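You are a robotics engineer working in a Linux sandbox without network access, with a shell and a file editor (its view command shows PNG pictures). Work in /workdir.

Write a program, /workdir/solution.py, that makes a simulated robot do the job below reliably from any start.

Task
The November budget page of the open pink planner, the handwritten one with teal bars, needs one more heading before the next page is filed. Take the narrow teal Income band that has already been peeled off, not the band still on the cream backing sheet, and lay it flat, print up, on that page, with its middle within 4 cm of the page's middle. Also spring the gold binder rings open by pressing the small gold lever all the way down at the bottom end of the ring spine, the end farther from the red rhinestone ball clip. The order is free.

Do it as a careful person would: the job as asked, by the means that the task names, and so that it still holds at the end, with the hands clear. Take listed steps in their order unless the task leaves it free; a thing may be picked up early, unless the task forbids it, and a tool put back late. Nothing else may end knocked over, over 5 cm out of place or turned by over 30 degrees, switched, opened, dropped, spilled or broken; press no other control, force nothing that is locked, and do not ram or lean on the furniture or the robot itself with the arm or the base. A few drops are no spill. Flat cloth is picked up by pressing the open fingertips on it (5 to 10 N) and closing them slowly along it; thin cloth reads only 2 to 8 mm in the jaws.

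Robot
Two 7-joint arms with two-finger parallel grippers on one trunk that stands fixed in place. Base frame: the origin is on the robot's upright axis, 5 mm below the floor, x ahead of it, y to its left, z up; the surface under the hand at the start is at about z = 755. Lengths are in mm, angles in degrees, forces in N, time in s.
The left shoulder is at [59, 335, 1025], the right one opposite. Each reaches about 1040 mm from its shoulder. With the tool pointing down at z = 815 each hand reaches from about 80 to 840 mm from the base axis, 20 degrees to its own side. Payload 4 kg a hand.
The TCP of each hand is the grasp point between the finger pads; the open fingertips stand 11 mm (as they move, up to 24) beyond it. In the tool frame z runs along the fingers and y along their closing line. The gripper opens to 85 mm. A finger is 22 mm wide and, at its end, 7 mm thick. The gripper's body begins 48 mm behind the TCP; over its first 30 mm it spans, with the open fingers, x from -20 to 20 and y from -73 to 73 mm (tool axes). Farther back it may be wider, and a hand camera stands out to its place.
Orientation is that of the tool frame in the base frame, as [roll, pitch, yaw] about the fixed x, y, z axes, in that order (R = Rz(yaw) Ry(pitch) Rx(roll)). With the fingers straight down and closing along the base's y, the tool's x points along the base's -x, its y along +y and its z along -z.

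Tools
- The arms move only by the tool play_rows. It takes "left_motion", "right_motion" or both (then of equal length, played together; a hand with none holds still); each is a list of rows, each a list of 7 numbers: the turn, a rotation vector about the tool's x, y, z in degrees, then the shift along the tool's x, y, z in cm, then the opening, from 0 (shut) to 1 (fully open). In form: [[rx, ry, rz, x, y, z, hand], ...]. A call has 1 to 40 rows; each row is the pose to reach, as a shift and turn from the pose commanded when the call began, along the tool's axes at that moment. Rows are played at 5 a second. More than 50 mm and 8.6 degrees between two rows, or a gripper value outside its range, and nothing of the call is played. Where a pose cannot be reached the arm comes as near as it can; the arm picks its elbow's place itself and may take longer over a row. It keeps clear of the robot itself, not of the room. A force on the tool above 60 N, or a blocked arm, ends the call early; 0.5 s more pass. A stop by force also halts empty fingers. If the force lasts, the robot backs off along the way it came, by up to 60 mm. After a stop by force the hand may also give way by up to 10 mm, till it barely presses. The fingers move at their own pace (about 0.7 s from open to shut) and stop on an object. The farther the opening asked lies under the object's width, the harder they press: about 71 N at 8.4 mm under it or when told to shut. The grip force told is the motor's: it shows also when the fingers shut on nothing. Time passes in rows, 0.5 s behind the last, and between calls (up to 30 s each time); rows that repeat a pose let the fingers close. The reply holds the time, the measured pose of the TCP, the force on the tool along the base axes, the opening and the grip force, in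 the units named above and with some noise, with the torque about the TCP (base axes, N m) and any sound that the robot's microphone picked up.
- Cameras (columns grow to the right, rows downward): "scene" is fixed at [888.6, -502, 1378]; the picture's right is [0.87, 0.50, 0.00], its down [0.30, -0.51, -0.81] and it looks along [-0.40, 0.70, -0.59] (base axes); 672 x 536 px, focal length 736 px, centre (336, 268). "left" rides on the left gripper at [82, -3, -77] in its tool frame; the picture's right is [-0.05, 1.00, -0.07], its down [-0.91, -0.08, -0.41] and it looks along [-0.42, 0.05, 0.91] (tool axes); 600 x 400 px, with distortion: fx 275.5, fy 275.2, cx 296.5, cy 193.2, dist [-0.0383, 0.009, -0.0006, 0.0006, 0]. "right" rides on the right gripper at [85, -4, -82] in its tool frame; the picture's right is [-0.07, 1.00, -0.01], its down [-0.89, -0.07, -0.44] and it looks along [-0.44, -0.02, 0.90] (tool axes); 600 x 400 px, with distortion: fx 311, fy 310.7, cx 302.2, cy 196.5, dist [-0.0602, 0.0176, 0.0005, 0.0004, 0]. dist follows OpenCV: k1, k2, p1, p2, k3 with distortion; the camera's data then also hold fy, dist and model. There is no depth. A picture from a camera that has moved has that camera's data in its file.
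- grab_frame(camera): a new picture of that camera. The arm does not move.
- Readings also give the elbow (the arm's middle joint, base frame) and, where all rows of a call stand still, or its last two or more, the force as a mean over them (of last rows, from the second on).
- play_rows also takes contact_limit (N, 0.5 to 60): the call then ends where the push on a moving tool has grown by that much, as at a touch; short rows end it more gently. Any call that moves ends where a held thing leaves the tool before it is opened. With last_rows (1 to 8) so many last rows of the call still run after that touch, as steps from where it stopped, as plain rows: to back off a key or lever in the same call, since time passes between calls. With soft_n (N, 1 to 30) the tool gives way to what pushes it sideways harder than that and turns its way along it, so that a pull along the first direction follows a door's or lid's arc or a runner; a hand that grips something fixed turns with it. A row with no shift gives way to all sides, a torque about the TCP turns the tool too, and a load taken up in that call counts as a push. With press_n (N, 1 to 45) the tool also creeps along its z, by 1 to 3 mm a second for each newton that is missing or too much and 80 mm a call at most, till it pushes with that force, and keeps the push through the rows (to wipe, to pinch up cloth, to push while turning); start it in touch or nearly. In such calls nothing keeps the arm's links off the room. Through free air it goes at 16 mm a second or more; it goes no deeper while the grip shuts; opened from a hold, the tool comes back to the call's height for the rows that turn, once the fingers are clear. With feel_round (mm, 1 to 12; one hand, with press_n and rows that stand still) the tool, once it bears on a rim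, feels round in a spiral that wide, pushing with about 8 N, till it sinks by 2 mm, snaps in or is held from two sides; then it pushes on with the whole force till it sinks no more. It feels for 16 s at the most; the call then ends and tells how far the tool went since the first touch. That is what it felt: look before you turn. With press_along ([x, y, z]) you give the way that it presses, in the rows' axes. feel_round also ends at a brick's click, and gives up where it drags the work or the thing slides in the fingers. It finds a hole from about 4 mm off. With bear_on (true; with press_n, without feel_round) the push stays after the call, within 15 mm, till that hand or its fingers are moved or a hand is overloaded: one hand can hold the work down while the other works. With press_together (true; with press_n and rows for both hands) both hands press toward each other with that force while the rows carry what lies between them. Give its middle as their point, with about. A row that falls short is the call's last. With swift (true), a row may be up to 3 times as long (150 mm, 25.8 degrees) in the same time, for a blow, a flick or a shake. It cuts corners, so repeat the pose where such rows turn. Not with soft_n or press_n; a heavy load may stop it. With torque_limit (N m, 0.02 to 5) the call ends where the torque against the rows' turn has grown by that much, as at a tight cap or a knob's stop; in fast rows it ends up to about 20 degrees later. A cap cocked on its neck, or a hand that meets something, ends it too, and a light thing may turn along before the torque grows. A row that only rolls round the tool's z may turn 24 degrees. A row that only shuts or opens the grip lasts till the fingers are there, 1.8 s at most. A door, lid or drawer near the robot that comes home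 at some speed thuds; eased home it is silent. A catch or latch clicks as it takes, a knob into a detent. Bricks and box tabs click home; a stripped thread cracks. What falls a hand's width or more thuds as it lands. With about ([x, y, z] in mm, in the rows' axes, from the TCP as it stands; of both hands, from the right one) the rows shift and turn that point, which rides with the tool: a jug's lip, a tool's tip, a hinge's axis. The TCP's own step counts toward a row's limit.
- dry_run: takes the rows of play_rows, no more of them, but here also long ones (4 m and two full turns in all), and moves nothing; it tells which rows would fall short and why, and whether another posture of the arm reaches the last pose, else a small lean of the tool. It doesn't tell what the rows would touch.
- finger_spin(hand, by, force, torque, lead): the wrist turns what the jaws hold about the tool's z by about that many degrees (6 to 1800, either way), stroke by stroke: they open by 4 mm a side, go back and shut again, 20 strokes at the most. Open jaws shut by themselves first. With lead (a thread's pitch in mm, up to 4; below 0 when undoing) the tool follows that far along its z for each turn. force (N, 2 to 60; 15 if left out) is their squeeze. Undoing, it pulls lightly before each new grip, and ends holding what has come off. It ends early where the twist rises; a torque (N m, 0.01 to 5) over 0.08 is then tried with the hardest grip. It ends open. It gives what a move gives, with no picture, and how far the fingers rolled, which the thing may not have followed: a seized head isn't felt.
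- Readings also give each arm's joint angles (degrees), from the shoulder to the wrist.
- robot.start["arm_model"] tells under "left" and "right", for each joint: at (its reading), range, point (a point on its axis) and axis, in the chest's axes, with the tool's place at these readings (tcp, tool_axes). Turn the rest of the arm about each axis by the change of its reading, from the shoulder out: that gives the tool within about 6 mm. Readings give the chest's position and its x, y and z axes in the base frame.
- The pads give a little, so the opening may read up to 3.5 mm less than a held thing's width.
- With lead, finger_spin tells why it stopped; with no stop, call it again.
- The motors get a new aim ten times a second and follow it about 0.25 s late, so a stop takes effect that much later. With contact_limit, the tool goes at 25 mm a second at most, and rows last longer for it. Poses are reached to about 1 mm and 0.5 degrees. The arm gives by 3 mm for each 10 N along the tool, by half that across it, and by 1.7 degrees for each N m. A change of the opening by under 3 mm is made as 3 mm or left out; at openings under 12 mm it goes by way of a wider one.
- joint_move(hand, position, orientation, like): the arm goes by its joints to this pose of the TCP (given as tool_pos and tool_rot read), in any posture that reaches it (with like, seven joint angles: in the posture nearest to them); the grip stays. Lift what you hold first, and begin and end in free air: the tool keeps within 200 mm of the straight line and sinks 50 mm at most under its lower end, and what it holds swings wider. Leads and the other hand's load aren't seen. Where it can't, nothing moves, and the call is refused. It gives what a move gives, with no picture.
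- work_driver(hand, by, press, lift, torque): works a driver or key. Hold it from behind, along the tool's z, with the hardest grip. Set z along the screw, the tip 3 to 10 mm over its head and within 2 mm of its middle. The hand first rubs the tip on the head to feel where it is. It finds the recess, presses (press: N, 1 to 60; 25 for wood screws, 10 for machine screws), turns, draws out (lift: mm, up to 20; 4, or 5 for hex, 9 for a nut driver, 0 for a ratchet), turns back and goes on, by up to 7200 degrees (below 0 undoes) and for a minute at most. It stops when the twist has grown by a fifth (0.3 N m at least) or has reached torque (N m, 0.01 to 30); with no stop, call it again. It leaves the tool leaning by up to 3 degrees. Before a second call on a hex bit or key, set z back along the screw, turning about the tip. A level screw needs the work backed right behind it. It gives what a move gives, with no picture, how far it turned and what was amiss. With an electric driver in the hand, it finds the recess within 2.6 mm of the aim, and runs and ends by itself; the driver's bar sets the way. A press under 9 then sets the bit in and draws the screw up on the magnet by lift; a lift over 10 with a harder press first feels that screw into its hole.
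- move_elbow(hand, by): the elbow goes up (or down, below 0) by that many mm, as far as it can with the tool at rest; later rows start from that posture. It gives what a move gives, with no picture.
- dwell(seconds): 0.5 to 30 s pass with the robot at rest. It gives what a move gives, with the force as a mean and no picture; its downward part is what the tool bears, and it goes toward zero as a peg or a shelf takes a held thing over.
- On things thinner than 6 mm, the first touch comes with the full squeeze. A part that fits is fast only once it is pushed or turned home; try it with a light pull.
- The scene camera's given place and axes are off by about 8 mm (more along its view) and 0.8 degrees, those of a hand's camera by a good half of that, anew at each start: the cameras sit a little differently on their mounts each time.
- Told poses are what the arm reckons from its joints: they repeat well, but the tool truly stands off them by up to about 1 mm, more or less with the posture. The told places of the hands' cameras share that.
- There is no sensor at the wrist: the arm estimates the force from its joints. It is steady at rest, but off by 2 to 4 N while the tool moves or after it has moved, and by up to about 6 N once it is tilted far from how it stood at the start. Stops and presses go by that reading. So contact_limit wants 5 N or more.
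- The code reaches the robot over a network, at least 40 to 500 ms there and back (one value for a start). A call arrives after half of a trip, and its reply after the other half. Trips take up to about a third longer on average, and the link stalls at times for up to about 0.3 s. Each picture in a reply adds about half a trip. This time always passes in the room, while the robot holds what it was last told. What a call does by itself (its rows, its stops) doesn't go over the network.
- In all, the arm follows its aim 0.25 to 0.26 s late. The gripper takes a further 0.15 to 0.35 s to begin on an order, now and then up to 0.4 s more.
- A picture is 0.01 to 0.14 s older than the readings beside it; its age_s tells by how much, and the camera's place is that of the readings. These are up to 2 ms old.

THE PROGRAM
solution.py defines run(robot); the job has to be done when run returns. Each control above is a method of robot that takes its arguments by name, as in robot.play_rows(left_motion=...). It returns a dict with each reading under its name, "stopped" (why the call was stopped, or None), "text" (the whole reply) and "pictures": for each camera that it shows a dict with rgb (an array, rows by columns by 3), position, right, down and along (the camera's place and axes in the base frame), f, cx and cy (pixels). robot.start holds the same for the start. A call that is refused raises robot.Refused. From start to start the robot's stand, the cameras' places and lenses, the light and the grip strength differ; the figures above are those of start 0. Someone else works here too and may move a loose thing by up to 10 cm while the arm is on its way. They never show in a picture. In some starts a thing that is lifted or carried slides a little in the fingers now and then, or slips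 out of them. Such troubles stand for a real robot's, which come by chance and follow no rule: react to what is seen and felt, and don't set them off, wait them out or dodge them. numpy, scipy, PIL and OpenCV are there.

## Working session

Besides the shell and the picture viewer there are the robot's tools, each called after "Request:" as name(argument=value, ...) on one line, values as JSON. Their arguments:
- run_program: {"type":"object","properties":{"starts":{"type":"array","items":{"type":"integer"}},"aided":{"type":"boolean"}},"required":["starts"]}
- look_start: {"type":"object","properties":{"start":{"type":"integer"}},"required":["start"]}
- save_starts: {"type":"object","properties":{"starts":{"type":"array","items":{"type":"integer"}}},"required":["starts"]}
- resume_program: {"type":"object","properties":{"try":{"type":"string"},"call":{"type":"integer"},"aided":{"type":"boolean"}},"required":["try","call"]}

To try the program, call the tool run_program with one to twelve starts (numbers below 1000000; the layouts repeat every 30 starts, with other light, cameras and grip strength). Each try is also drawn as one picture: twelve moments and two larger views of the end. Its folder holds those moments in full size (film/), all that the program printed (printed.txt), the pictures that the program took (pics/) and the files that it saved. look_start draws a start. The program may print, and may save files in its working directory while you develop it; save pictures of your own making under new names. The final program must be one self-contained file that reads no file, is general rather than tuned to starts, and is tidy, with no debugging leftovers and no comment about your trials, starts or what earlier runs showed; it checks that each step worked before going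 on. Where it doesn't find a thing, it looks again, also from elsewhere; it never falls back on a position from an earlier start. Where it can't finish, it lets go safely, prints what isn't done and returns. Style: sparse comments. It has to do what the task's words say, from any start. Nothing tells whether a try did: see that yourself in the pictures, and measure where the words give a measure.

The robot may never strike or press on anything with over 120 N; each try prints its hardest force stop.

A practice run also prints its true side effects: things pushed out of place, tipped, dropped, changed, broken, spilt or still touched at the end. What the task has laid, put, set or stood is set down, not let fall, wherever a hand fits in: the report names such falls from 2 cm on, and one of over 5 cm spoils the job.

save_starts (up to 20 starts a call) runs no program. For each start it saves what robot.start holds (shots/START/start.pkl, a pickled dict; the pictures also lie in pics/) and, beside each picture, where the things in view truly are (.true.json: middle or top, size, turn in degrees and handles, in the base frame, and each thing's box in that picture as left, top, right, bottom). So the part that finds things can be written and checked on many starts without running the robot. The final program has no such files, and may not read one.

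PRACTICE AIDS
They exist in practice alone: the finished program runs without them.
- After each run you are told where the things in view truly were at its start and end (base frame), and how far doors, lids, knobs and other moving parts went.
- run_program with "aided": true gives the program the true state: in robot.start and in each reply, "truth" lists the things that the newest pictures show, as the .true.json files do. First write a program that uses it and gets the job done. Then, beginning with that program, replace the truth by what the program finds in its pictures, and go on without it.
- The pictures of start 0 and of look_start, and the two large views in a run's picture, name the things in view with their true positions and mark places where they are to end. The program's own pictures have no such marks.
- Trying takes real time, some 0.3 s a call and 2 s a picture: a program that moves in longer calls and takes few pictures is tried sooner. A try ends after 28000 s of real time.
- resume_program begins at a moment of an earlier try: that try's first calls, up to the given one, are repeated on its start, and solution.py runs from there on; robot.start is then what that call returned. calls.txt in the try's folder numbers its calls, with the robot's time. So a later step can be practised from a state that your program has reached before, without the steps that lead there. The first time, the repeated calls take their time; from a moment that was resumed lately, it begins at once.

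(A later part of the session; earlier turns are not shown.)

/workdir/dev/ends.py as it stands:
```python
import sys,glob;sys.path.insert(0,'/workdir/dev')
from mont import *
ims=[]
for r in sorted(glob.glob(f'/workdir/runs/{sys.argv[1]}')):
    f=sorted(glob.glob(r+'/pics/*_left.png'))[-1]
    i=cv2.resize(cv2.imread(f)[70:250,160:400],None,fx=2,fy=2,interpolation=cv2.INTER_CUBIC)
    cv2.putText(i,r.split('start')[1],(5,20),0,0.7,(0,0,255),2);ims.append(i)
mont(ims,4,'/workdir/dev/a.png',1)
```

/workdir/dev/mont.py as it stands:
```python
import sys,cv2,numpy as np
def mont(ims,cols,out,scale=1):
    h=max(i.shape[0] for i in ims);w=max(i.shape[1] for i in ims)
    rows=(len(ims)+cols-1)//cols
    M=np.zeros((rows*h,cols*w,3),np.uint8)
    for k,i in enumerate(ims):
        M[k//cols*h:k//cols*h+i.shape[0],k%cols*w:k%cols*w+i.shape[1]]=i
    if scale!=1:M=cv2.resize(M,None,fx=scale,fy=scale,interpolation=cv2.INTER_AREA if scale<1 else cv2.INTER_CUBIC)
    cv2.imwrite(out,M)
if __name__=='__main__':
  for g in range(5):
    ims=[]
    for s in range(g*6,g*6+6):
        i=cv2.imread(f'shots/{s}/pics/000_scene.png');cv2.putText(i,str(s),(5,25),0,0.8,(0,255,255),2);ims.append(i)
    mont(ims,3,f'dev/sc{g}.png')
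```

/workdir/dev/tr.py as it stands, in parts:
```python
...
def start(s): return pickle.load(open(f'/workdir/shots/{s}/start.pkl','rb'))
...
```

Request:
run_program(starts=[524923,302866,422442,828114,982575,385588,851397,796519,106088], aided=false)

```text
start 524923: the program ran to its end; ended at 113 s after 63 calls; force stops 0; side effects: none; picture: runs/032_start524923/film.png
truly, at the start (base frame, mm): header band sticker middle [472.0, -17.0, 844.0], turned -80.0 degrees; november page face top [784.0, -12.0, 760.0], turned -64.0 degrees; near ring lever middle [722.0, -134.0, 755.0], turned to 0.0 degrees (shut 0.0, open 27.0); mug middle [483.0, -33.0, 794.0], turned -95.0 degrees; zero key middle [623.0, 201.0, 759.0], slid to -0.0 (shut 0.0, open 2.0); double zero key middle [638.0, 183.0, 759.0], slid to -0.0 (shut 0.0, open 2.0); point key middle [653.0, 165.0, 759.0], slid to -0.0 (shut 0.0, open 2.0); one key middle [639.0, 215.0, 759.0], slid to -0.0 (shut 0.0, open 2.0); equals key middle [668.0, 147.0, 759.0], slid to -0.0 (shut 0.0, open 2.0); two key middle [654.0, 197.0, 759.0], slid to -0.0 (shut 0.0, open 2.0); three key middle [670.0, 179.0, 759.0], slid to -0.0 (shut 0.0, open 2.0); plus key middle [685.0, 161.0, 759.0], slid to -0.0 (shut 0.0, open 2.0); four key middle [655.0, 229.0, 759.0], slid to -0.0 (shut 0.0, open 2.0); five key middle [671.0, 211.0, 759.0], slid to -0.0 (shut 0.0, open 2.0); six key middle [686.0, 193.0, 759.0], slid to -0.0 (shut 0.0, open 2.0); minus key middle [701.0, 175.0, 759.0], slid to -0.0 (shut 0.0, open 2.0)
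truly, at the end (base frame, mm): header band sticker middle [790.0, -17.0, 760.0], turned -66.0 degrees; november page face top [784.0, -12.0, 760.0], turned -64.0 degrees; near ring lever middle [721.0, -135.0, 751.0], turned to 27.0 degrees (shut 0.0, open 27.0); washi tape roll middle [602.0, -365.0, 753.0], turned -102.0 degrees; washi tape roll middle [576.0, -417.0, 753.0], turned -52.0 degrees; patterned tray middle [616.0, -405.0, 750.0], turned -71.0 degrees; budget sticker middle [635.0, 393.0, 745.0], turned -83.0 degrees; washi tape roll middle [658.0, -399.0, 753.0], turned 48.0 degrees; zero key middle [623.0, 201.0, 759.0], slid to -0.0 (shut 0.0, open 2.0); washi tape roll middle [625.0, -446.0, 753.0], turned -2.0 degrees; one key middle [639.0, 215.0, 759.0], slid to -0.0 (shut 0.0, open 2.0); four key middle [655.0, 229.0, 759.0], slid to -0.0 (shut 0.0, open 2.0); seven key middle [672.0, 243.0, 759.0], slid to -0.0 (shut 0.0, open 2.0); budget sticker middle [628.0, 445.0, 745.0], turned -83.0 degrees; clear key middle [688.0, 257.0, 759.0], slid to -0.0 (shut 0.0, open 2.0); double zero key middle [638.0, 183.0, 759.0], slid to -0.0 (shut 0.0, open 2.0)
truly, parts that move: near ring lever turns from 0 (shut) to 27 (open) degrees: 0 at the start, 0 to 27 on the way, 27 at the end; zero key slides from 0 (shut) to 2 (open) mm: -0 at the start, -0 to -0 on the way, -0 at the end; double zero key slides from 0 (shut) to 2 (open) mm: -0 at the start, -0 to -0 on the way, -0 at the end; point key slides from 0 (shut) to 2 (open) mm: -0 at the start, -0 to -0 on the way, -0 at the end; one key slides from 0 (shut) to 2 (open) mm: -0 at the start, -0 to -0 on the way, -0 at the end; equals key slides from 0 (shut) to 2 (open) mm: -0 at the start, -0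 to -0 on the way, -0 at the end; two key slides from 0 (shut) to 2 (open) mm: -0 at the start, -0 to -0 on the way, -0 at the end; three key slides from 0 (shut) to 2 (open) mm: -0 at the start, -0 to -0 on the way, -0 at the end
Done: opening the rings
Done: laying the band on the page
Done: clearing the hands

start 302866: the program ran to its end; ended at 114 s after 63 calls; force stops 0; side effects: none; picture: runs/032_start302866/film.png
truly, at the start (base frame, mm): header band sticker middle [455.0, 57.0, 838.0], turned -88.0 degrees; november page face top [752.0, 86.0, 763.0], turned -57.0 degrees; near ring lever middle [705.0, -42.0, 758.0], turned to 0.0 degrees (shut 0.0, open 27.0); mug middle [456.0, 31.0, 793.0], turned -88.0 degrees; minus key middle [610.0, 331.0, 762.0], slid to -0.0 (shut 0.0, open 2.0); plus key middle [593.0, 345.0, 762.0], slid to -0.0 (shut 0.0, open 2.0); times key middle [626.0, 317.0, 762.0], slid to -0.0 (shut 0.0, open 2.0); equals key middle [577.0, 359.0, 762.0], slid to -0.0 (shut 0.0, open 2.0); divide key middle [643.0, 304.0, 762.0], slid to -0.0 (shut 0.0, open 2.0); six key middle [625.0, 349.0, 762.0], slid to -0.0 (shut 0.0, open 2.0); three key middle [609.0, 363.0, 762.0], slid to -0.0 (shut 0.0, open 2.0); nine key middle [642.0, 335.0, 762.0], slid to -0.0 (shut 0.0, open 2.0); header band sticker middle [550.0, -110.0, 748.0], turned -84.0 degrees; point key middle [592.0, 377.0, 762.0], slid to -0.0 (shut 0.0, open 2.0); percent key middle [658.0, 322.0, 762.0], slid to -0.0 (shut 0.0, open 2.0); header backing sheet middle [560.0, -110.0, 748.0], turned -84.0 degrees
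truly, at the end (base frame, mm): header band sticker middle [754.0, 86.0, 763.0], turned -60.0 degrees; november page face top [752.0, 86.0, 763.0], turned -57.0 degrees; near ring lever middle [705.0, -43.0, 754.0], turned to 27.0 degrees (shut 0.0, open 27.0); washi tape roll middle [616.0, -345.0, 757.0], turned -53.0 degrees; divide key middle [643.0, 304.0, 762.0], slid to -0.0 (shut 0.0, open 2.0); percent key middle [658.0, 322.0, 762.0], slid to -0.0 (shut 0.0, open 2.0); calculator middle [647.0, 346.0, 754.0], turned -130.0 degrees; washi tape roll middle [637.0, -397.0, 757.0], turned -3.0 degrees; patterned tray middle [655.0, -360.0, 754.0], turned -22.0 degrees; washi tape roll middle [678.0, -325.0, 757.0], turned 97.0 degrees; washi tape roll middle [691.0, -380.0, 757.0], turned 47.0 degrees; header band sticker middle [550.0, -110.0, 748.0], turned -84.0 degrees; header backing sheet middle [560.0, -110.0, 748.0], turned -84.0 degrees; oak leaf sticker middle [710.0, 175.0, 751.0], turned -57.0 degrees; mug middle [456.0, 31.0, 793.0], turned -88.0 degrees; bill stub middle [582.0, -588.0, 748.0], turned -89.0 degrees
truly, parts that move: near ring lever turns from 0 (shut) to 27 (open) degrees: 0 at the start, 0 to 27 on the way, 27 at the end; minus key slides from 0 (shut) to 2 (open) mm: -0 at the start, -0 to -0 on the way, -0 at the end; plus key slides from 0 (shut) to 2 (open) mm: -0 at the start, -0 to -0 on the way, -0 at the end; times key slides from 0 (shut) to 2 (open) mm: -0 at the start, -0 to -0 on the way, -0 at the end; equals key slides from 0 (shut) to 2 (open) mm: -0 at the start, -0 to -0 on the way, -0 at the end; divide key slides from 0 (shut) to 2 (open) mm: -0 at the start, -0 to -0 on the way, -0 at the end; six key slides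 from 0 (shut) to 2 (open) mm: -0 at the start, -0 to -0 on the way, -0 at the end; three key slides from 0 (shut) to 2 (open) mm: -0 at the start, -0 to -0 on the way, -0 at the end
Done: opening the rings
Done: laying the band on the page
Done: clearing the hands

start 422442: the program ran to its end; ended at 118 s after 63 calls; force stops 0; side effects: none; picture: runs/032_start422442/film.png
truly, at the start (base frame, mm): header band sticker middle [483.0, -37.0, 844.0], turned -96.0 degrees; november page face top [782.0, -45.0, 771.0], turned -65.0 degrees; near ring lever middle [719.0, -167.0, 767.0], turned to 0.0 degrees (shut 0.0, open 27.0); header band sticker middle [556.0, -214.0, 756.0], turned -92.0 degrees; header backing sheet middle [566.0, -215.0, 756.0], turned -92.0 degrees; mug middle [481.0, -64.0, 800.0], turned -96.0 degrees; divide key middle [618.0, 201.0, 771.0], slid to -0.0 (shut 0.0, open 2.0); times key middle [608.0, 220.0, 771.0], slid to -0.0 (shut 0.0, open 2.0); minus key middle [598.0, 239.0, 771.0], slid to -0.0 (shut 0.0, open 2.0); plus key middle [589.0, 258.0, 771.0], slid to -0.0 (shut 0.0, open 2.0); washi tape roll middle [666.0, -427.0, 765.0], turned -104.0 degrees; equals key middle [579.0, 277.0, 771.0], slid to -0.0 (shut 0.0, open 2.0); percent key middle [639.0, 211.0, 771.0], slid to -0.0 (shut 0.0, open 2.0); nine key middle [629.0, 230.0, 771.0], slid to -0.0 (shut 0.0, open 2.0); six key middle [619.0, 250.0, 771.0], slid to -0.0 (shut 0.0, open 2.0); three key middle [609.0, 269.0, 771.0], slid to -0.0 (shut 0.0, open 2.0)
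truly, at the end (base frame, mm): header band sticker middle [784.0, -44.0, 771.0], turned -68.0 degrees; november page face top [782.0, -45.0, 771.0], turned -65.0 degrees; near ring lever middle [718.0, -167.0, 763.0], turned to 27.0 degrees (shut 0.0, open 27.0); times key middle [608.0, 220.0, 771.0], slid to -0.0 (shut 0.0, open 2.0); header band sticker middle [556.0, -214.0, 756.0], turned -92.0 degrees; header backing sheet middle [566.0, -215.0, 756.0], turned -92.0 degrees; divide key middle [618.0, 201.0, 771.0], slid to -0.0 (shut 0.0, open 2.0); calculator middle [638.0, 238.0, 763.0], turned -153.0 degrees; washi tape roll middle [666.0, -427.0, 765.0], turned -104.0 degrees; washi tape roll middle [641.0, -473.0, 766.0], turned -54.0 degrees; patterned tray middle [678.0, -464.0, 763.0], turned -73.0 degrees; washi tape roll middle [717.0, -460.0, 765.0], turned 46.0 degrees; washi tape roll middle [685.0, -502.0, 766.0], turned -4.0 degrees; mug middle [481.0, -64.0, 800.0], turned -96.0 degrees; leaf sticker strip middle [786.0, -201.0, 773.0], turned -54.0 degrees; leaf strip first bend middle [801.0, -222.0, 775.0], turned to 15.1 degrees (shut -100.0, open 150.0)
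truly, parts that move: near ring lever turns from 0 (shut) to 27 (open) degrees: 0 at the start, 0 to 27 on the way, 27 at the end; divide key slides from 0 (shut) to 2 (open) mm: -0 at the start, -0 to -0 on the way, -0 at the end; times key slides from 0 (shut) to 2 (open) mm: -0 at the start, -0 to -0 on the way, -0 at the end; minus key slides from 0 (shut) to 2 (open) mm: -0 at the start, -0 to -0 on the way, -0 at the end; plus key slides from 0 (shut) to 2 (open) mm: -0 at the start, -0 to -0 on the way, -0 at the end; equals key slides from 0 (shut) to 2 (open) mm: -0 at the start, -0 to -0 on the way, -0 at the end; percent key slides from 0 (shut) to 2 (open) mm: -0 at the start, -0 to -0 on the way, -0 at the end; nine key slides from 0 (shut) to 2 (open) mm: -0 at the start, -0 to -0 on the way, -0 at the end
Done: opening the rings
Done: laying the band on the page
Done: clearing the hands

start 828114: the program ran to its end; ended at 117 s after 63 calls; force stops 0; side effects: none; picture: runs/032_start828114/film.png
truly, at the start (base frame, mm): header band sticker middle [494.0, 89.0, 845.0], turned -91.0 degrees; november page face top [792.0, 107.0, 771.0], turned -60.0 degrees; near ring lever middle [740.0, -20.0, 767.0], turned to 0.0 degrees (shut 0.0, open 27.0); header band sticker middle [582.0, -81.0, 756.0], turned -87.0 degrees; header backing sheet middle [592.0, -82.0, 756.0], turned -87.0 degrees; mug middle [493.0, 62.0, 800.0], turned -91.0 degrees; washi tape roll middle [653.0, -324.0, 765.0], turned -115.0 degrees; washi tape roll middle [619.0, -364.0, 765.0], turned -65.0 degrees; patterned tray middle [658.0, -363.0, 762.0], turned -84.0 degrees; washi tape roll middle [697.0, -367.0, 765.0], turned 35.0 degrees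; equals key middle [576.0, 379.0, 771.0], slid to -0.0 (shut 0.0, open 2.0); washi tape roll middle [657.0, -402.0, 765.0], turned -15.0 degrees; leaf sticker strip middle [810.0, -48.0, 773.0], turned -49.0 degrees; plus key middle [597.0, 381.0, 771.0], slid to -0.0 (shut 0.0, open 2.0); point key middle [574.0, 402.0, 771.0], slid to -0.0 (shut 0.0, open 2.0); leaf strip first bend middle [827.0, -67.0, 775.0], turned to 14.9 degrees (shut -100.0, open 150.0)
truly, at the end (base frame, mm): header band sticker middle [796.0, 107.0, 771.0], turned -62.0 degrees; november page face top [794.0, 108.0, 771.0], turned -60.0 degrees; near ring lever middle [741.0, -19.0, 763.0], turned to 27.0 degrees (shut 0.0, open 27.0); washi tape roll middle [619.0, -364.0, 765.0], turned -65.0 degrees; washi tape roll middle [653.0, -324.0, 765.0], turned -115.0 degrees; patterned tray middle [658.0, -363.0, 762.0], turned -84.0 degrees; washi tape roll middle [657.0, -402.0, 765.0], turned -15.0 degrees; washi tape roll middle [697.0, -367.0, 765.0], turned 35.0 degrees; mug middle [493.0, 62.0, 800.0], turned -91.0 degrees; header band sticker middle [582.0, -81.0, 756.0], turned -87.0 degrees; header backing sheet middle [592.0, -82.0, 756.0], turned -87.0 degrees; oak leaf sticker middle [755.0, 198.0, 760.0], turned -60.0 degrees; bill stub middle [610.0, -599.0, 756.0], turned -50.0 degrees; pen cap middle [823.0, 324.0, 762.0], turned -1.0 degrees; november budget page edge middle [775.0, 131.0, 771.0], turned to 0.0 degrees (shut -50.0, open 50.0); october budget page edge middle [775.0, 132.0, 770.0], turned to -0.1 degrees (shut -50.0, open 50.0)
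truly, parts that move: near ring lever turns from 0 (shut) to 27 (open) degrees: 0 at the start, 0 to 27 on the way, 27 at the end; equals key slides from 0 (shut) to 2 (open) mm: -0 at the start, -0 to -0 on the way, -0 at the end; plus key slides from 0 (shut) to 2 (open) mm: -0 at the start, -0 to -0 on the way, -0 at the end; point key slides from 0 (shut) to 2 (open) mm: -0 at the start, -0 to -0 on the way, -0 at the end; leaf strip first bend turns from -100 (shut) to 150 (open) degrees: 14.9 at the start, 14.9 to 15 on the way, 15 at the end; november budget page edge turns from -50 (shut) to 50 (open) degrees: 0 at the start, 0 to 0.1 on the way, 0 at the end; october budget page edge turns from -50 (shut) to 50 (open) degrees: -0.1 at the start, -0.1 to -0 on the way, -0.1 at the end; november budget page turns from 0 (shut) to 180 (open) degrees: -0.4 at the start, -0.5 to -0.4 on the way, -0.4 at the end
Done: opening the rings
Done: laying the band on the page
Done: clearing the hands

start 982575: the program ran to its end; ended at 114 s after 63 calls; force stops 0; side effects: none; picture: runs/032_start982575/film.png
truly, at the start (base frame, mm): header band sticker middle [489.0, 50.0, 854.0], turned -106.0 degrees; november page face top [785.0, 32.0, 770.0], turned -66.0 degrees; near ring lever middle [719.0, -89.0, 766.0], turned to 0.0 degrees (shut 0.0, open 27.0); header band sticker middle [528.0, -138.0, 756.0], turned -102.0 degrees; header backing sheet middle [537.0, -141.0, 755.0], turned -102.0 degrees; mug middle [483.0, 18.0, 804.0], turned -97.0 degrees; washi tape roll middle [577.0, -330.0, 764.0], turned -99.0 degrees; washi tape roll middle [628.0, -316.0, 764.0], turned -149.0 degrees; patterned tray middle [610.0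, -351.0, 762.0], turned -118.0 degrees; washi tape roll middle [587.0, -382.0, 764.0], turned -49.0 degrees; washi tape roll middle [640.0, -375.0, 765.0], turned 1.0 degrees; leaf sticker strip middle [786.0, -124.0, 772.0], turned -55.0 degrees; leaf strip first bend middle [801.0, -145.0, 774.0], turned to 14.9 degrees (shut -100.0, open 150.0); leaf strip second bend middle [811.0, -160.0, 776.0], turned to -15.3 degrees (shut -100.0, open 150.0); head bend of the punched page middle [811.0, -157.0, 771.0], turned to -2.5 degrees (shut -120.0, open 120.0); leaf strip third bend middle [821.0, -174.0, 774.0], turned to -13.9 degrees (shut -100.0, open 150.0)
truly, at the end (base frame, mm): header band sticker middle [787.0, 33.0, 771.0], turned -68.0 degrees; november page face top [785.0, 32.0, 770.0], turned -66.0 degrees; near ring lever middle [719.0, -89.0, 762.0], turned to 27.0 degrees (shut 0.0, open 27.0); washi tape roll middle [577.0, -330.0, 764.0], turned -99.0 degrees; washi tape roll middle [587.0, -382.0, 764.0], turned -49.0 degrees; patterned tray middle [610.0, -351.0, 762.0], turned -118.0 degrees; equals key middle [640.0, 335.0, 770.0], slid to -0.0 (shut 0.0, open 2.0); washi tape roll middle [628.0, -316.0, 764.0], turned -149.0 degrees; point key middle [651.0, 356.0, 770.0], slid to -0.0 (shut 0.0, open 2.0); plus key middle [660.0, 325.0, 770.0], slid to -0.0 (shut 0.0, open 2.0); washi tape roll middle [640.0, -375.0, 765.0], turned 1.0 degrees; double zero key middle [661.0, 377.0, 770.0], slid to -0.0 (shut 0.0, open 2.0); three key middle [670.0, 346.0, 770.0], slid to -0.0 (shut 0.0, open 2.0); minus key middle [679.0, 316.0, 770.0], slid to -0.0 (shut 0.0, open 2.0); two key middle [681.0, 367.0, 770.0], slid to -0.0 (shut 0.0, open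 2.0); zero key middle [672.0, 398.0, 770.0], slid to -0.0 (shut 0.0, open 2.0)
truly, parts that move: near ring lever turns from 0 (shut) to 27 (open) degrees: 0 at the start, 0 to 27 on the way, 27 at the end; leaf strip first bend turns from -100 (shut) to 150 (open) degrees: 14.9 at the start, 14.9 to 14.9 on the way, 14.9 at the end; leaf strip second bend turns from -100 (shut) to 150 (open) degrees: -15.3 at the start, -15.4 to -15.3 on the way, -15.4 at the end; head bend of the punched page turns from -120 (shut) to 120 (open) degrees: -2.5 at the start, -2.5 to -2.3 on the way, -2.3 at the end; leaf strip third bend turns from -100 (shut) to 150 (open) degrees: -13.9 at the start, -14 to -13.9 on the way, -14 at the end; november budget page edge turns from -50 (shut) to 50 (open) degrees: 0 at the start, 0 to 0.1 on the way, 0 at the end; october budget page edge turns from -50 (shut) to 50 (open) degrees: -0.1 at the start, -0.1 to -0 on the way, -0.1 at the end; november budget page turns from 0 (shut) to 180 (open) degrees: -0.4 at the start, -0.5 to -0.4 on the way, -0.4 at the end
Done: opening the rings
Done: laying the band on the page
Done: clearing the hands

start 385588: the program ran to its end; ended at 137 s after 81 calls; force stops 0; side effects: none; picture: runs/032_start385588/film.png
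truly, at the start (base frame, mm): header band sticker middle [430.0, 75.0, 837.0], turned -77.0 degrees; november page face top [738.0, 138.0, 756.0], turned -55.0 degrees; near ring lever middle [695.0, 8.0, 752.0], turned to 0.0 degrees (shut 0.0, open 27.0); times key middle [575.0, 405.0, 755.0], slid to -0.0 (shut 0.0, open 2.0); minus key middle [554.0, 408.0, 755.0], slid to -0.0 (shut 0.0, open 2.0); divide key middle [597.0, 402.0, 755.0], slid to -0.0 (shut 0.0, open 2.0); plus key middle [533.0, 410.0, 755.0], slid to -0.0 (shut 0.0, open 2.0); equals key middle [511.0, 413.0, 755.0], slid to -0.0 (shut 0.0, open 2.0); nine key middle [578.0, 428.0, 755.0], slid to -0.0 (shut 0.0, open 2.0); six key middle [557.0, 431.0, 755.0], slid to -0.0 (shut 0.0, open 2.0); percent key middle [600.0, 425.0, 755.0], slid to -0.0 (shut 0.0, open 2.0); three key middle [536.0, 434.0, 755.0], slid to -0.0 (shut 0.0, open 2.0); point key middle [514.0, 436.0, 755.0], slid to -0.0 (shut 0.0, open 2.0); calculator middle [577.0, 440.0, 747.0], turned -97.0 degrees; oak leaf sticker middle [692.0, 225.0, 744.0], turned -55.0 degrees; eight key middle [581.0, 451.0, 755.0], slid to -0.0 (shut 0.0, open 2.0)
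truly, at the end (base frame, mm): header band sticker middle [739.0, 138.0, 756.0], turned -58.0 degrees; november page face top [738.0, 138.0, 756.0], turned -55.0 degrees; near ring lever middle [694.0, 8.0, 747.0], turned to 27.0 degrees (shut 0.0, open 27.0); plus key middle [533.0, 410.0, 755.0], slid to -0.0 (shut 0.0, open 2.0); equals key middle [511.0, 413.0, 755.0], slid to -0.0 (shut 0.0, open 2.0); minus key middle [554.0, 408.0, 755.0], slid to -0.0 (shut 0.0, open 2.0); times key middle [575.0, 405.0, 755.0], slid to -0.0 (shut 0.0, open 2.0); washi tape roll middle [597.0, -343.0, 749.0], turned -40.0 degrees; three key middle [536.0, 434.0, 755.0], slid to -0.0 (shut 0.0, open 2.0); divide key middle [597.0, 402.0, 755.0], slid to -0.0 (shut 0.0, open 2.0); point key middle [514.0, 436.0, 755.0], slid to -0.0 (shut 0.0, open 2.0); six key middle [557.0, 431.0, 755.0], slid to -0.0 (shut 0.0, open 2.0); nine key middle [578.0, 428.0, 755.0], slid to -0.0 (shut 0.0, open 2.0); washi tape roll middle [612.0, -288.0, 750.0], turned -90.0 degrees; percent key middle [600.0, 425.0, 755.0], slid to -0.0 (shut 0.0, open 2.0); two key middle [539.0, 457.0, 755.0], slid to -0.0 (shut 0.0, open 2.0)
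truly, parts that move: near ring lever turns from 0 (shut) to 27 (open) degrees: 0 at the start, 0 to 27 on the way, 27 at the end; times key slides from 0 (shut) to 2 (open) mm: -0 at the start, -0 to -0 on the way, -0 at the end; minus key slides from 0 (shut) to 2 (open) mm: -0 at the start, -0 to -0 on the way, -0 at the end; divide key slides from 0 (shut) to 2 (open) mm: -0 at the start, -0 to -0 on the way, -0 at the end; plus key slides from 0 (shut) to 2 (open) mm: -0 at the start, -0 to -0 on the way, -0 at the end; equals key slides from 0 (shut) to 2 (open) mm: -0 at the start, -0 to -0 on the way, -0 at the end; nine key slides from 0 (shut) to 2 (open) mm: -0 at the start, -0 to -0 on the way, -0 at the end; six key slides from 0 (shut) to 2 (open) mm: -0 at the start, -0 to -0 on the way, -0 at the end
Done: opening the rings
Done: laying the band on the page
Done: clearing the hands

start 851397: the program ran to its end; ended at 104 s after 63 calls; force stops 0; side effects: none; picture: runs/032_start851397/film.png
truly, at the start (base frame, mm): header band sticker middle [487.0, 31.0, 835.0], turned -90.0 degrees; november page face top [785.0, 53.0, 760.0], turned -59.0 degrees; near ring lever middle [735.0, -75.0, 755.0], turned to 0.0 degrees (shut 0.0, open 27.0); equals key middle [544.0, 317.0, 759.0], slid to -0.0 (shut 0.0, open 2.0); plus key middle [566.0, 317.0, 759.0], slid to -0.0 (shut 0.0, open 2.0); header band sticker middle [578.0, -139.0, 745.0], turned -86.0 degrees; header backing sheet middle [588.0, -139.0, 744.0], turned -86.0 degrees; point key middle [545.0, 340.0, 759.0], slid to -0.0 (shut 0.0, open 2.0); minus key middle [587.0, 316.0, 759.0], slid to -0.0 (shut 0.0, open 2.0); three key middle [566.0, 340.0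, 759.0], slid to -0.0 (shut 0.0, open 2.0); times key middle [609.0, 316.0, 759.0], slid to -0.0 (shut 0.0, open 2.0); mug middle [487.0, 3.0, 789.0], turned -90.0 degrees; six key middle [588.0, 340.0, 759.0], slid to -0.0 (shut 0.0, open 2.0); double zero key middle [545.0, 364.0, 759.0], slid to -0.0 (shut 0.0, open 2.0); two key middle [566.0, 364.0, 759.0], slid to -0.0 (shut 0.0, open 2.0); nine key middle [609.0, 339.0, 759.0], slid to -0.0 (shut 0.0, open 2.0)
truly, at the end (base frame, mm): header band sticker middle [789.0, 53.0, 760.0], turned -60.0 degrees; november page face top [785.0, 53.0, 760.0], turned -59.0 degrees; near ring lever middle [734.0, -75.0, 751.0], turned to 27.0 degrees (shut 0.0, open 27.0); calculator middle [607.0, 351.0, 751.0], turned -91.0 degrees; washi tape roll middle [625.0, -421.0, 753.0], turned -64.0 degrees; washi tape roll middle [659.0, -380.0, 753.0], turned -114.0 degrees; patterned tray middle [664.0, -418.0, 750.0], turned -83.0 degrees; washi tape roll middle [664.0, -457.0, 754.0], turned -14.0 degrees; washi tape roll middle [703.0, -421.0, 754.0], turned 36.0 degrees; header band sticker middle [578.0, -139.0, 745.0], turned -86.0 degrees; header backing sheet middle [588.0, -139.0, 744.0], turned -86.0 degrees; mug middle [487.0, 3.0, 790.0], turned -90.0 degrees; felt pen middle [814.0, 326.0, 749.0], turned 0.0 degrees; oak leaf sticker middle [745.0, 142.0, 748.0], turned -59.0 degrees; pen cap middle [814.0, 270.0, 750.0], turned 0.0 degrees; bill stub middle [660.0, -609.0, 745.0], turned -44.0 degrees
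truly, parts that move: near ring lever turns from 0 (shut) to 27 (open) degrees: 0 at the start, 0 to 27 on the way, 27 at the end; equals key slides from 0 (shut) to 2 (open) mm: -0 at the start, -0 to -0 on the way, -0 at the end; plus key slides from 0 (shut) to 2 (open) mm: -0 at the start, -0 to -0 on the way, -0 at the end; point key slides from 0 (shut) to 2 (open) mm: -0 at the start, -0 to -0 on the way, -0 at the end; minus key slides from 0 (shut) to 2 (open) mm: -0 at the start, -0 to -0 on the way, -0 at the end; three key slides from 0 (shut) to 2 (open) mm: -0 at the start, -0 to -0 on the way, -0 at the end; times key slides from 0 (shut) to 2 (open) mm: -0 at the start, -0 to -0 on the way, -0 at the end; six key slides from 0 (shut) to 2 (open) mm: -0 at the start, -0 to -0 on the way, -0 at the end
Done: opening the rings
Done: laying the band on the page
Done: clearing the hands

start 796519: the program ran to its end; ended at 104 s after 63 calls; force stops 0; side effects: none; picture: runs/032_start796519/film.png
truly, at the start (base frame, mm): header band sticker middle [509.0, 41.0, 851.0], turned -85.0 degrees; november page face top [803.0, 89.0, 775.0], turned -54.0 degrees; near ring lever middle [765.0, -42.0, 771.0], turned to 0.0 degrees (shut 0.0, open 27.0); point key middle [560.0, 276.0, 774.0], slid to -0.0 (shut 0.0, open 2.0); double zero key middle [550.0, 297.0, 774.0], slid to -0.0 (shut 0.0, open 2.0); equals key middle [571.0, 255.0, 774.0], slid to -0.0 (shut 0.0, open 2.0); zero key middle [539.0, 318.0, 774.0], slid to -0.0 (shut 0.0, open 2.0); three key middle [580.0, 285.0, 774.0], slid to -0.0 (shut 0.0, open 2.0); two key middle [569.0, 306.0, 774.0], slid to -0.0 (shut 0.0, open 2.0); plus key middle [590.0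, 264.0, 774.0], slid to -0.0 (shut 0.0, open 2.0); one key middle [558.0, 327.0, 774.0], slid to -0.0 (shut 0.0, open 2.0); six key middle [599.0, 295.0, 774.0], slid to -0.0 (shut 0.0, open 2.0); five key middle [588.0, 316.0, 774.0], slid to -0.0 (shut 0.0, open 2.0); minus key middle [609.0, 274.0, 774.0], slid to -0.0 (shut 0.0, open 2.0); four key middle [578.0, 337.0, 774.0], slid to -0.0 (shut 0.0, open 2.0); nine key middle [618.0, 305.0, 774.0], slid to -0.0 (shut 0.0, open 2.0)
truly, at the end (base frame, mm): header band sticker middle [805.0, 89.0, 775.0], turned -56.0 degrees; november page face top [803.0, 89.0, 775.0], turned -54.0 degrees; near ring lever middle [764.0, -43.0, 766.0], turned to 27.0 degrees (shut 0.0, open 27.0); zero key middle [539.0, 318.0, 774.0], slid to -0.0 (shut 0.0, open 2.0); one key middle [558.0, 327.0, 774.0], slid to -0.0 (shut 0.0, open 2.0); double zero key middle [550.0, 297.0, 774.0], slid to -0.0 (shut 0.0, open 2.0); two key middle [569.0, 306.0, 774.0], slid to -0.0 (shut 0.0, open 2.0); point key middle [560.0, 276.0, 774.0], slid to -0.0 (shut 0.0, open 2.0); three key middle [580.0, 285.0, 774.0], slid to -0.0 (shut 0.0, open 2.0); six key middle [599.0, 295.0, 774.0], slid to -0.0 (shut 0.0, open 2.0); equals key middle [571.0, 255.0, 774.0], slid to -0.0 (shut 0.0, open 2.0); plus key middle [590.0, 264.0, 774.0], slid to -0.0 (shut 0.0, open 2.0); minus key middle [609.0, 274.0, 774.0], slid to -0.0 (shut 0.0, open 2.0); calculator middle [611.0, 314.0, 766.0], turned -63.0 degrees; times key middle [629.0, 284.0, 774.0], slid to -0.0 (shut 0.0, open 2.0); divide key middle [648.0, 293.0, 774.0], slid to -0.0 (shut 0.0, open 2.0)
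truly, parts that move: near ring lever turns from 0 (shut) to 27 (open) degrees: 0 at the start, 0 to 27 on the way, 27 at the end; point key slides from 0 (shut) to 2 (open) mm: -0 at the start, -0 to -0 on the way, -0 at the end; double zero key slides from 0 (shut) to 2 (open) mm: -0 at the start, -0 to -0 on the way, -0 at the end; equals key slides from 0 (shut) to 2 (open) mm: -0 at the start, -0 to -0 on the way, -0 at the end; zero key slides from 0 (shut) to 2 (open) mm: -0 at the start, -0 to -0 on the way, -0 at the end; three key slides from 0 (shut) to 2 (open) mm: -0 at the start, -0 to -0 on the way, -0 at the end; two key slides from 0 (shut) to 2 (open) mm: -0 at the start, -0 to -0 on the way, -0 at the end; plus key slides from 0 (shut) to 2 (open) mm: -0 at the start, -0 to -0 on the way, -0 at the end
Done: opening the rings
Done: laying the band on the page
Done: clearing the hands

start 106088: the program ran to its end; ended at 107 s after 63 calls; force stops 0; side effects: none; picture: runs/032_start106088/film.png
truly, at the start (base frame, mm): header band sticker middle [472.0, 120.0, 846.0], turned -83.0 degrees; november page face top [765.0, 176.0, 769.0], turned -52.0 degrees; near ring lever middle [730.0, 43.0, 764.0], turned to 0.0 degrees (shut 0.0, open 27.0); equals key middle [546.0, 368.0, 768.0], slid to -0.0 (shut 0.0, open 2.0); point key middle [553.0, 390.0, 768.0], slid to -0.0 (shut 0.0, open 2.0); plus key middle [567.0, 362.0, 768.0], slid to -0.0 (shut 0.0, open 2.0); three key middle [574.0, 384.0, 768.0], slid to -0.0 (shut 0.0, open 2.0); double zero key middle [560.0, 413.0, 768.0], slid to -0.0 (shut 0.0, open 2.0); minus key middle [588.0, 356.0, 768.0], slid to -0.0 (shut 0.0, open 2.0); two key middle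 [580.0, 407.0, 768.0], slid to -0.0 (shut 0.0, open 2.0); six key middle [594.0, 378.0, 768.0], slid to -0.0 (shut 0.0, open 2.0); zero key middle [566.0, 435.0, 768.0], slid to -0.0 (shut 0.0, open 2.0); times key middle [608.0, 350.0, 768.0], slid to -0.0 (shut 0.0, open 2.0); five key middle [601.0, 401.0, 768.0], slid to -0.0 (shut 0.0, open 2.0); one key middle [587.0, 429.0, 768.0], slid to -0.0 (shut 0.0, open 2.0); mug middle [475.0, 91.0, 799.0], turned -83.0 degrees
truly, at the end (base frame, mm): header band sticker middle [773.0, 169.0, 769.0], turned -55.0 degrees; november page face top [765.0, 176.0, 769.0], turned -52.0 degrees; near ring lever middle [729.0, 43.0, 760.0], turned to 27.0 degrees (shut 0.0, open 27.0); equals key middle [546.0, 368.0, 768.0], slid to -0.0 (shut 0.0, open 2.0); plus key middle [567.0, 362.0, 768.0], slid to -0.0 (shut 0.0, open 2.0); point key middle [553.0, 390.0, 768.0], slid to -0.0 (shut 0.0, open 2.0); minus key middle [588.0, 356.0, 768.0], slid to -0.0 (shut 0.0, open 2.0); three key middle [574.0, 384.0, 768.0], slid to -0.0 (shut 0.0, open 2.0); six key middle [594.0, 378.0, 768.0], slid to -0.0 (shut 0.0, open 2.0); times key middle [608.0, 350.0, 768.0], slid to -0.0 (shut 0.0, open 2.0); double zero key middle [560.0, 413.0, 768.0], slid to -0.0 (shut 0.0, open 2.0); two key middle [580.0, 407.0, 768.0], slid to -0.0 (shut 0.0, open 2.0); nine key middle [615.0, 372.0, 768.0], slid to -0.0 (shut 0.0, open 2.0); five key middle [601.0, 401.0, 768.0], slid to -0.0 (shut 0.0, open 2.0); divide key middle [629.0, 344.0, 768.0], slid to -0.0 (shut 0.0, open 2.0); eight key middle [622.0, 395.0, 768.0], slid to -0.0 (shut 0.0, open 2.0)
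truly, parts that move: near ring lever turns from 0 (shut) to 27 (open) degrees: 0 at the start, 0 to 27 on the way, 27 at the end; equals key slides from 0 (shut) to 2 (open) mm: -0 at the start, -0 to -0 on the way, -0 at the end; point key slides from 0 (shut) to 2 (open) mm: -0 at the start, -0 to -0 on the way, -0 at the end; plus key slides from 0 (shut) to 2 (open) mm: -0 at the start, -0 to -0 on the way, -0 at the end; three key slides from 0 (shut) to 2 (open) mm: -0 at the start, -0 to -0 on the way, -0 at the end; double zero key slides from 0 (shut) to 2 (open) mm: -0 at the start, -0 to -0 on the way, -0 at the end; minus key slides from 0 (shut) to 2 (open) mm: -0 at the start, -0 to -0 on the way, -0 at the end; two key slides from 0 (shut) to 2 (open) mm: -0 at the start, -0 to -0 on the way, -0 at the end
Done: opening the rings
Done: laying the band on the page
Done: clearing the hands
```

```bash
cd /workdir && md5sum solution.py dev/final_v2.py && echo '--- 260840' && cut -c1-230 runs/031_start260840/calls.txt | sed -n 1,64p; echo '--- 385588'; cut -c1-170 runs/032_start385588/calls.txt | sed -n 17,62p
```

```text
cf67c617c9d4a215b0ef9ff6e5368619  solution.py
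cf67c617c9d4a215b0ef9ff6e5368619  dev/final_v2.py
--- 260840
1 2.5 s play_rows
2 2.9 s grab_frame
3 4.6 s play_rows
4 4.9 s grab_frame
5 8.4 s play_rows
6 8.8 s grab_frame
7 11.6 s play_rows
8 11.9 s grab_frame
9 14.6 s play_rows
10 14.9 s grab_frame
11 20.5 s play_rows
12 20.8 s grab_frame
13 24.0 s play_rows
14 27.7 s play_rows
15 29.3 s play_rows
16 29.6 s grab_frame
17 31.7 s play_rows
18 34.7 s play_rows
19 39.9 s joint_move
20 41.0 s play_rows
21 41.4 s grab_frame
22 43.1 s play_rows
23 43.5 s grab_frame
24 47.3 s play_rows
25 47.6 s grab_frame
26 51.0 s play_rows
27 51.4 s grab_frame
28 55.7 s play_rows
29 56.0 s grab_frame
30 63.4 s joint_move
31 64.9 s play_rows
32 65.2 s grab_frame
33 67.3 s play_rows
34 67.7 s grab_frame
35 70.8 s play_rows
36 73.0 s play_rows
37 74.9 s play_rows
38 75.2 s grab_frame
39 77.6 s play_rows
40 77.9 s grab_frame
41 79.9 s play_rows
42 83.7 s play_rows
43 84.7 s play_rows
44 85.0 s grab_frame
45 85.6 s grab_frame
46 87.8 s play_rows
47 89.4 s play_rows
48 93.2 s play_rows
49 94.3 s play_rows
50 96.3 s play_rows
51 97.5 s play_rows
52 99.6 s play_rows
53 101.5 s play_rows
54 101.9 s grab_frame
55 104.0 s play_rows
56 104.3 s grab_frame
57 106.5 s play_rows
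58 106.8 s grab_frame
59 107.4 s grab_frame
60 109.5 s play_rows
61 111.8 s play_rows
62 113.2 s play_rows
63 116.4 s play_rows
--- 385588
17 29.5 s play_rows
18 32.4 s play_rows
19 37.6 s joint_move
20 38.4 s play_rows
21 38.5 s grab_frame
22 39.8 s play_rows
23 39.9 s grab_frame
24 43.7 s play_rows
25 43.8 s grab_frame
26 46.8 s play_rows
27 46.9 s grab_frame
28 51.0 s play_rows
29 51.1 s grab_frame
30 54.9 s play_rows
31 57.2 s play_rows
32 60.6 s play_rows
33 61.4 s play_rows
34 63.0 s play_rows
35 63.8 s play_rows
36 64.5 s play_rows
37 72.7 s joint_move
38 73.9 s play_rows
39 74.0 s grab_frame
40 75.3 s play_rows
41 75.3 s grab_frame
42 79.2 s play_rows
43 79.3 s grab_frame
44 82.3 s play_rows
45 82.4 s grab_frame
46 86.6 s play_rows
47 86.7 s grab_frame
48 94.4 s joint_move
49 96.0 s play_rows
50 96.1 s grab_frame
51 97.7 s play_rows
52 97.7 s grab_frame
53 100.3 s play_rows
54 102.3 s play_rows
55 104.0 s play_rows
56 104.1 s grab_frame
57 106.1 s play_rows
58 106.2 s grab_frame
59 107.7 s play_rows
60 110.4 s play_rows
61 111.2 s play_rows
62 111.3 s grab_frame
```

```bash
cd /workdir && sed -i "s/mont(ims,4,'\/workdir\/dev\/a.png',1)/mont(ims,int(sys.argv[2]),'\/workdir\/dev\/a.png',float(sys.argv[3]))/" dev/ends.py && python3 dev/ends.py '03[12]_*' 5 0.8
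```

```text
(no output)
```

View /workdir/dev/a.png

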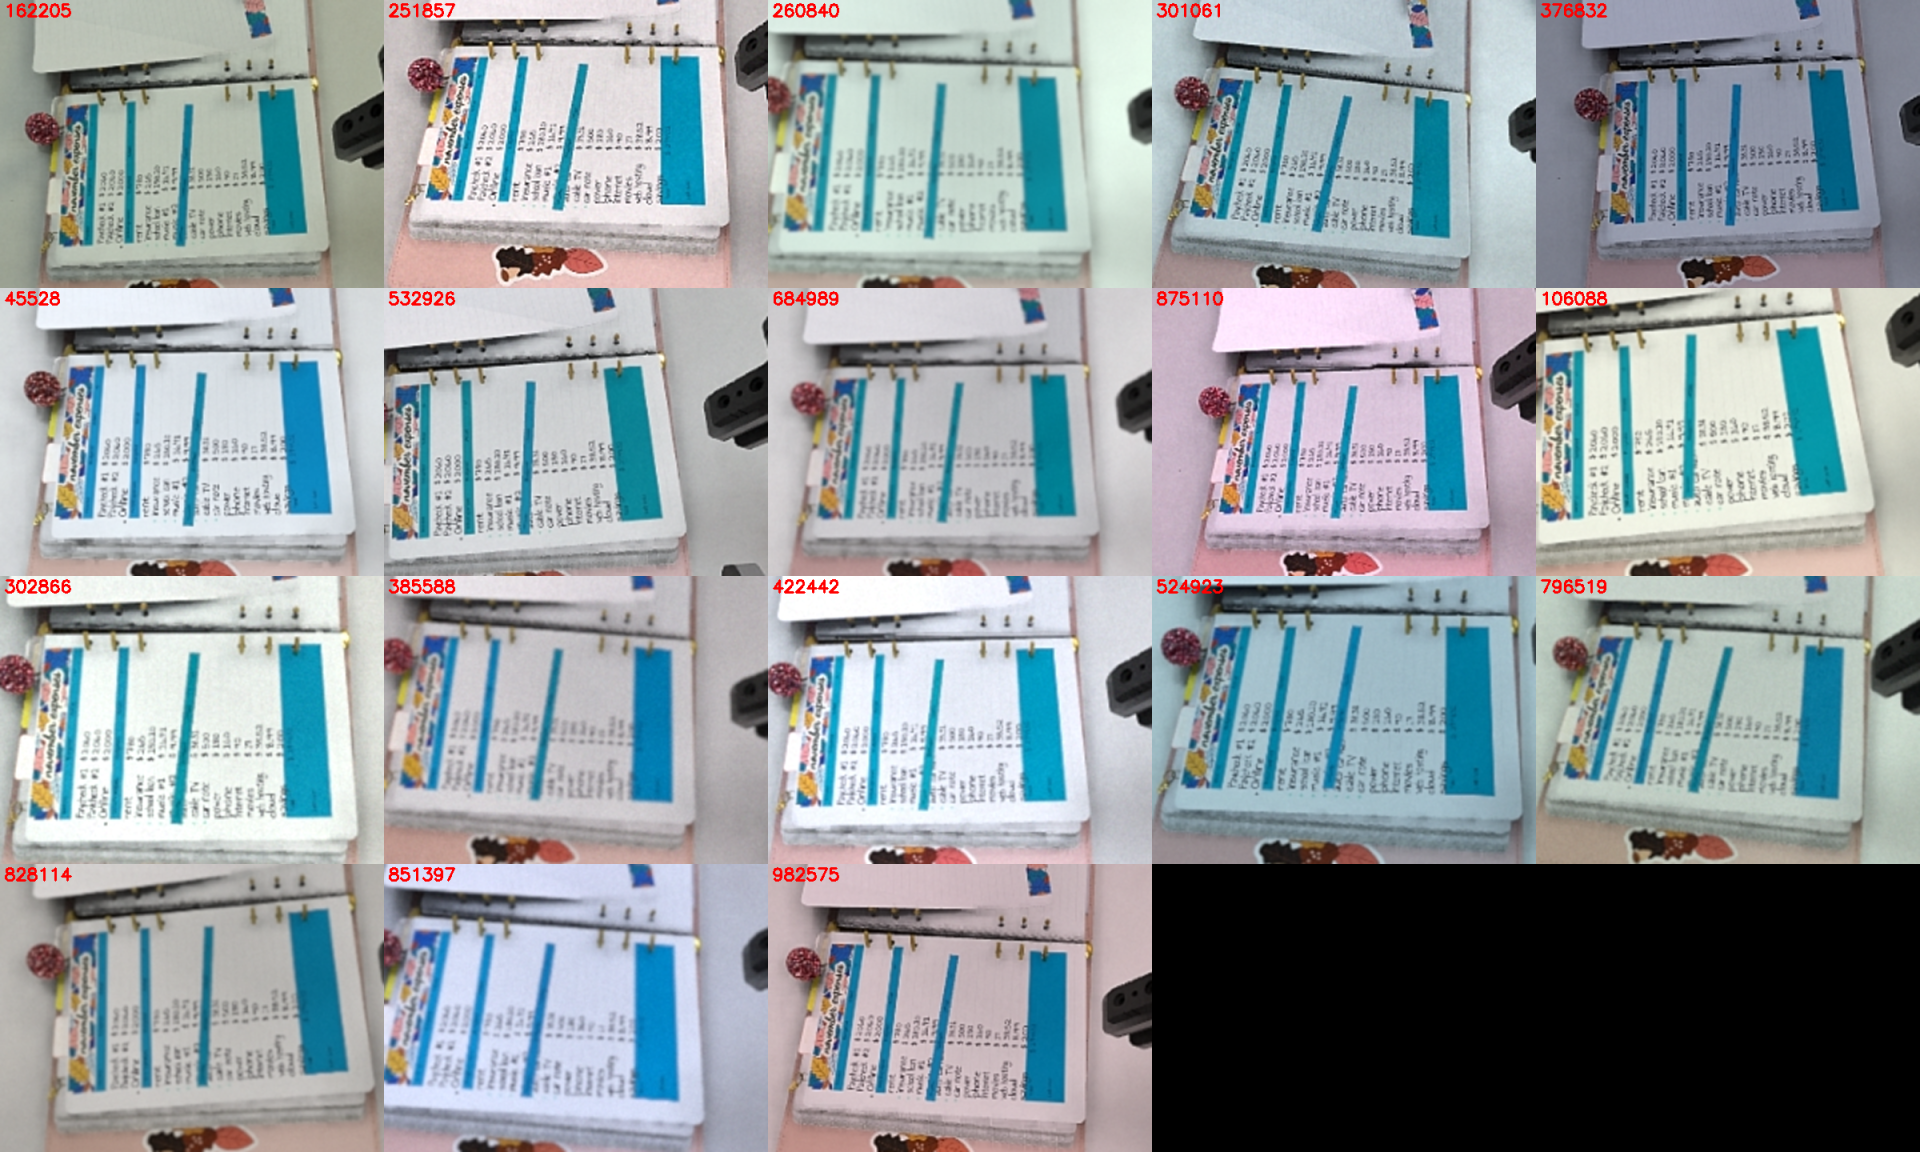

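```bash
cd /workdir && cat > solution.py <<'E'
def run(robot):
    print(robot.start["stopped"]); print(robot.start["text"][:900])
E
```

```text
(no output)
```

Request:
resume_program(try="031_start260840", call=14)

```text
start 260840: the program ran to its end; ended at 28 s after 0 calls; force stops 1, the hardest at 60 N; side effects: ring lever is still touched; picture: runs/033_start260840/film.png
truly, at the start (base frame, mm): header band sticker middle [522.0, 55.0, 839.0], turned -96.0 degrees; november page face top [799.0, 82.0, 762.0], turned -57.0 degrees; near ring lever middle [753.0, -47.0, 757.0], turned to 0.0 degrees (shut 0.0, open 27.0); mug middle [504.0, 22.0, 793.0], turned -88.0 degrees; minus key middle [571.0, 356.0, 761.0], slid to -0.0 (shut 0.0, open 2.0); plus key middle [551.0, 364.0, 761.0], slid to -0.0 (shut 0.0, open 2.0); times key middle [591.0, 349.0, 761.0], slid to -0.0 (shut 0.0, open 2.0); equals key middle [531.0, 372.0, 761.0], slid to -0.0 (shut 0.0, open 2.0); divide key middle [611.0, 341.0, 761.0], slid to -0.0 (shut 0.0, open 2.0); six key middle [579.0, 378.0, 761.0], slid to -0.0 (shut 0.0, open 2.0); three key middle [559.0, 386.0, 761.0], slid to -0.0 (shut 0.0, open 2.0); nine key middle [599.0, 371.0, 761.0], slid to -0.0 (shut 0.0, open 2.0); point key middle [539.0, 394.0, 761.0], slid to -0.0 (shut 0.0, open 2.0); percent key middle [619.0, 363.0, 761.0], slid to -0.0 (shut 0.0, open 2.0); calculator middle [601.0, 383.0, 753.0], turned -111.0 degrees; five key middle [588.0, 400.0, 761.0], slid to -0.0 (shut 0.0, open 2.0)
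truly, at the end (base frame, mm): header band sticker middle [522.0, 55.0, 839.0], turned -96.0 degrees; november page face top [799.0, 82.0, 762.0], turned -57.0 degrees; near ring lever middle [753.0, -48.0, 753.0], turned to 27.0 degrees (shut 0.0, open 27.0); leaf sticker strip middle [825.0, -72.0, 763.0], turned -47.0 degrees; leaf strip first bend middle [842.0, -91.0, 765.0], turned to 14.9 degrees (shut -100.0, open 150.0); head bend of the punched page middle [854.0, -101.0, 762.0], turned to -2.3 degrees (shut -120.0, open 120.0); leaf strip second bend middle [854.0, -104.0, 767.0], turned to -15.4 degrees (shut -100.0, open 150.0); ring halves middle [852.0, 1.0, 761.0], turned to 30.0 degrees (shut 0.0, open 30.0); binder rings middle [837.0, 25.0, 761.0], turned to 30.0 degrees (shut 0.0, open 30.0); planner spine middle [844.0, 16.0, 750.0], turned to -0.0 degrees (shut 0.0, open 90.0); november budget page middle [822.0, 43.0, 762.0], turned to -0.4 degrees (shut 0.0, open 180.0); october budget page middle [822.0, 43.0, 761.0], turned to -0.3 degrees (shut 0.0, open 180.0); lined page middle [865.0, -20.0, 762.0], turned to -0.4 degrees (shut 0.0, open 180.0); leaf strip third bend middle [867.0, -117.0, 765.0], turned to -14.0 degrees (shut -100.0, open 150.0); blank pages middle [886.0, -52.0, 758.0], turned to -0.3 degrees (shut 0.0, open 178.0); filed pages middle [798.0, 85.0, 755.0], turned to -0.2 degrees (shut 0.0, open 178.0)
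truly, parts that move: near ring lever turns from 0 (shut) to 27 (open) degrees: 0 at the start, 0 to 27 on the way, 27 at the end; minus key slides from 0 (shut) to 2 (open) mm: -0 at the start, -0 to -0 on the way, -0 at the end; plus key slides from 0 (shut) to 2 (open) mm: -0 at the start, -0 to -0 on the way, -0 at the end; times key slides from 0 (shut) to 2 (open) mm: -0 at the start, -0 to -0 on the way, -0 at the end; equals key slides from 0 (shut) to 2 (open) mm: -0 at the start, -0 to -0 on the way, -0 at the end; divide key slides from 0 (shut) to 2 (open) mm: -0 at the start, -0 to -0 on the way, -0 at the end; six key slides from 0 (shut) to 2 (open) mm: -0 at the start, -0 to -0 on the way, -0 at the end; three key slides from 0 (shut) to 2 (open) mm: -0 at the start, -0 to -0 on the way, -0 at the end
stopped in row 14 (right hand): the force on the tool passed its limit at 60 N (the readings are from after the stop); the commanded pose is now the measured one
clock: 27.7
left_tool_pos: [505.6, 198.7, 979.9]
left_tool_rot: [-180.0, -0.1, -179.9]
left_contact_force: [-1.5, -0.7, 0.5]
left_wrist_torque: [0.06, -0.27, -0.12]
left_grip_width: 85.1
left_grasp_force: 0.0
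left_joint angles: [-10.7, 30.8, -43.1, 86.6, 21.7, 71.3, 144.5]
left_elbow: [267.0, 376.1, 1389.0]
right_tool_pos: [744.0, -53.6, 777.6]
right_tool_rot: [165.1, 0.1, 125.4]
right_contact_force: [-2.7, -1.0, 1.0]
right_wrist_torque: [-0.11, -0.1, 0.03]
right_grip_width: 0.0
right_grasp_force: 50.1
right_joint angles: [15.6, 64.4, -12.9, 51.7, 10.0, 50.3, 100.2]
right_elbow: [426.1, -233.9, 1208.0]
right joints allow a turn about the tool's z of: [310.0, -90.0]
chest position: [0.2, -0.0, 1024.7]
chest axes: [[1.0, 0.0, 0.0001], [0.0, 1.0, 0.0], [-0.0001, 0.0, 1.0]]
heard: click
stops so far: 1, the hardest at 60 N
stopped in row 14 (right hand): the force on the tool passed its limi
```

```bash
cd /workdir && cp dev/final_v2.py solution.py && md5sum solution.py
```

```text
cf67c617c9d4a215b0ef9ff6e5368619  solution.py
```

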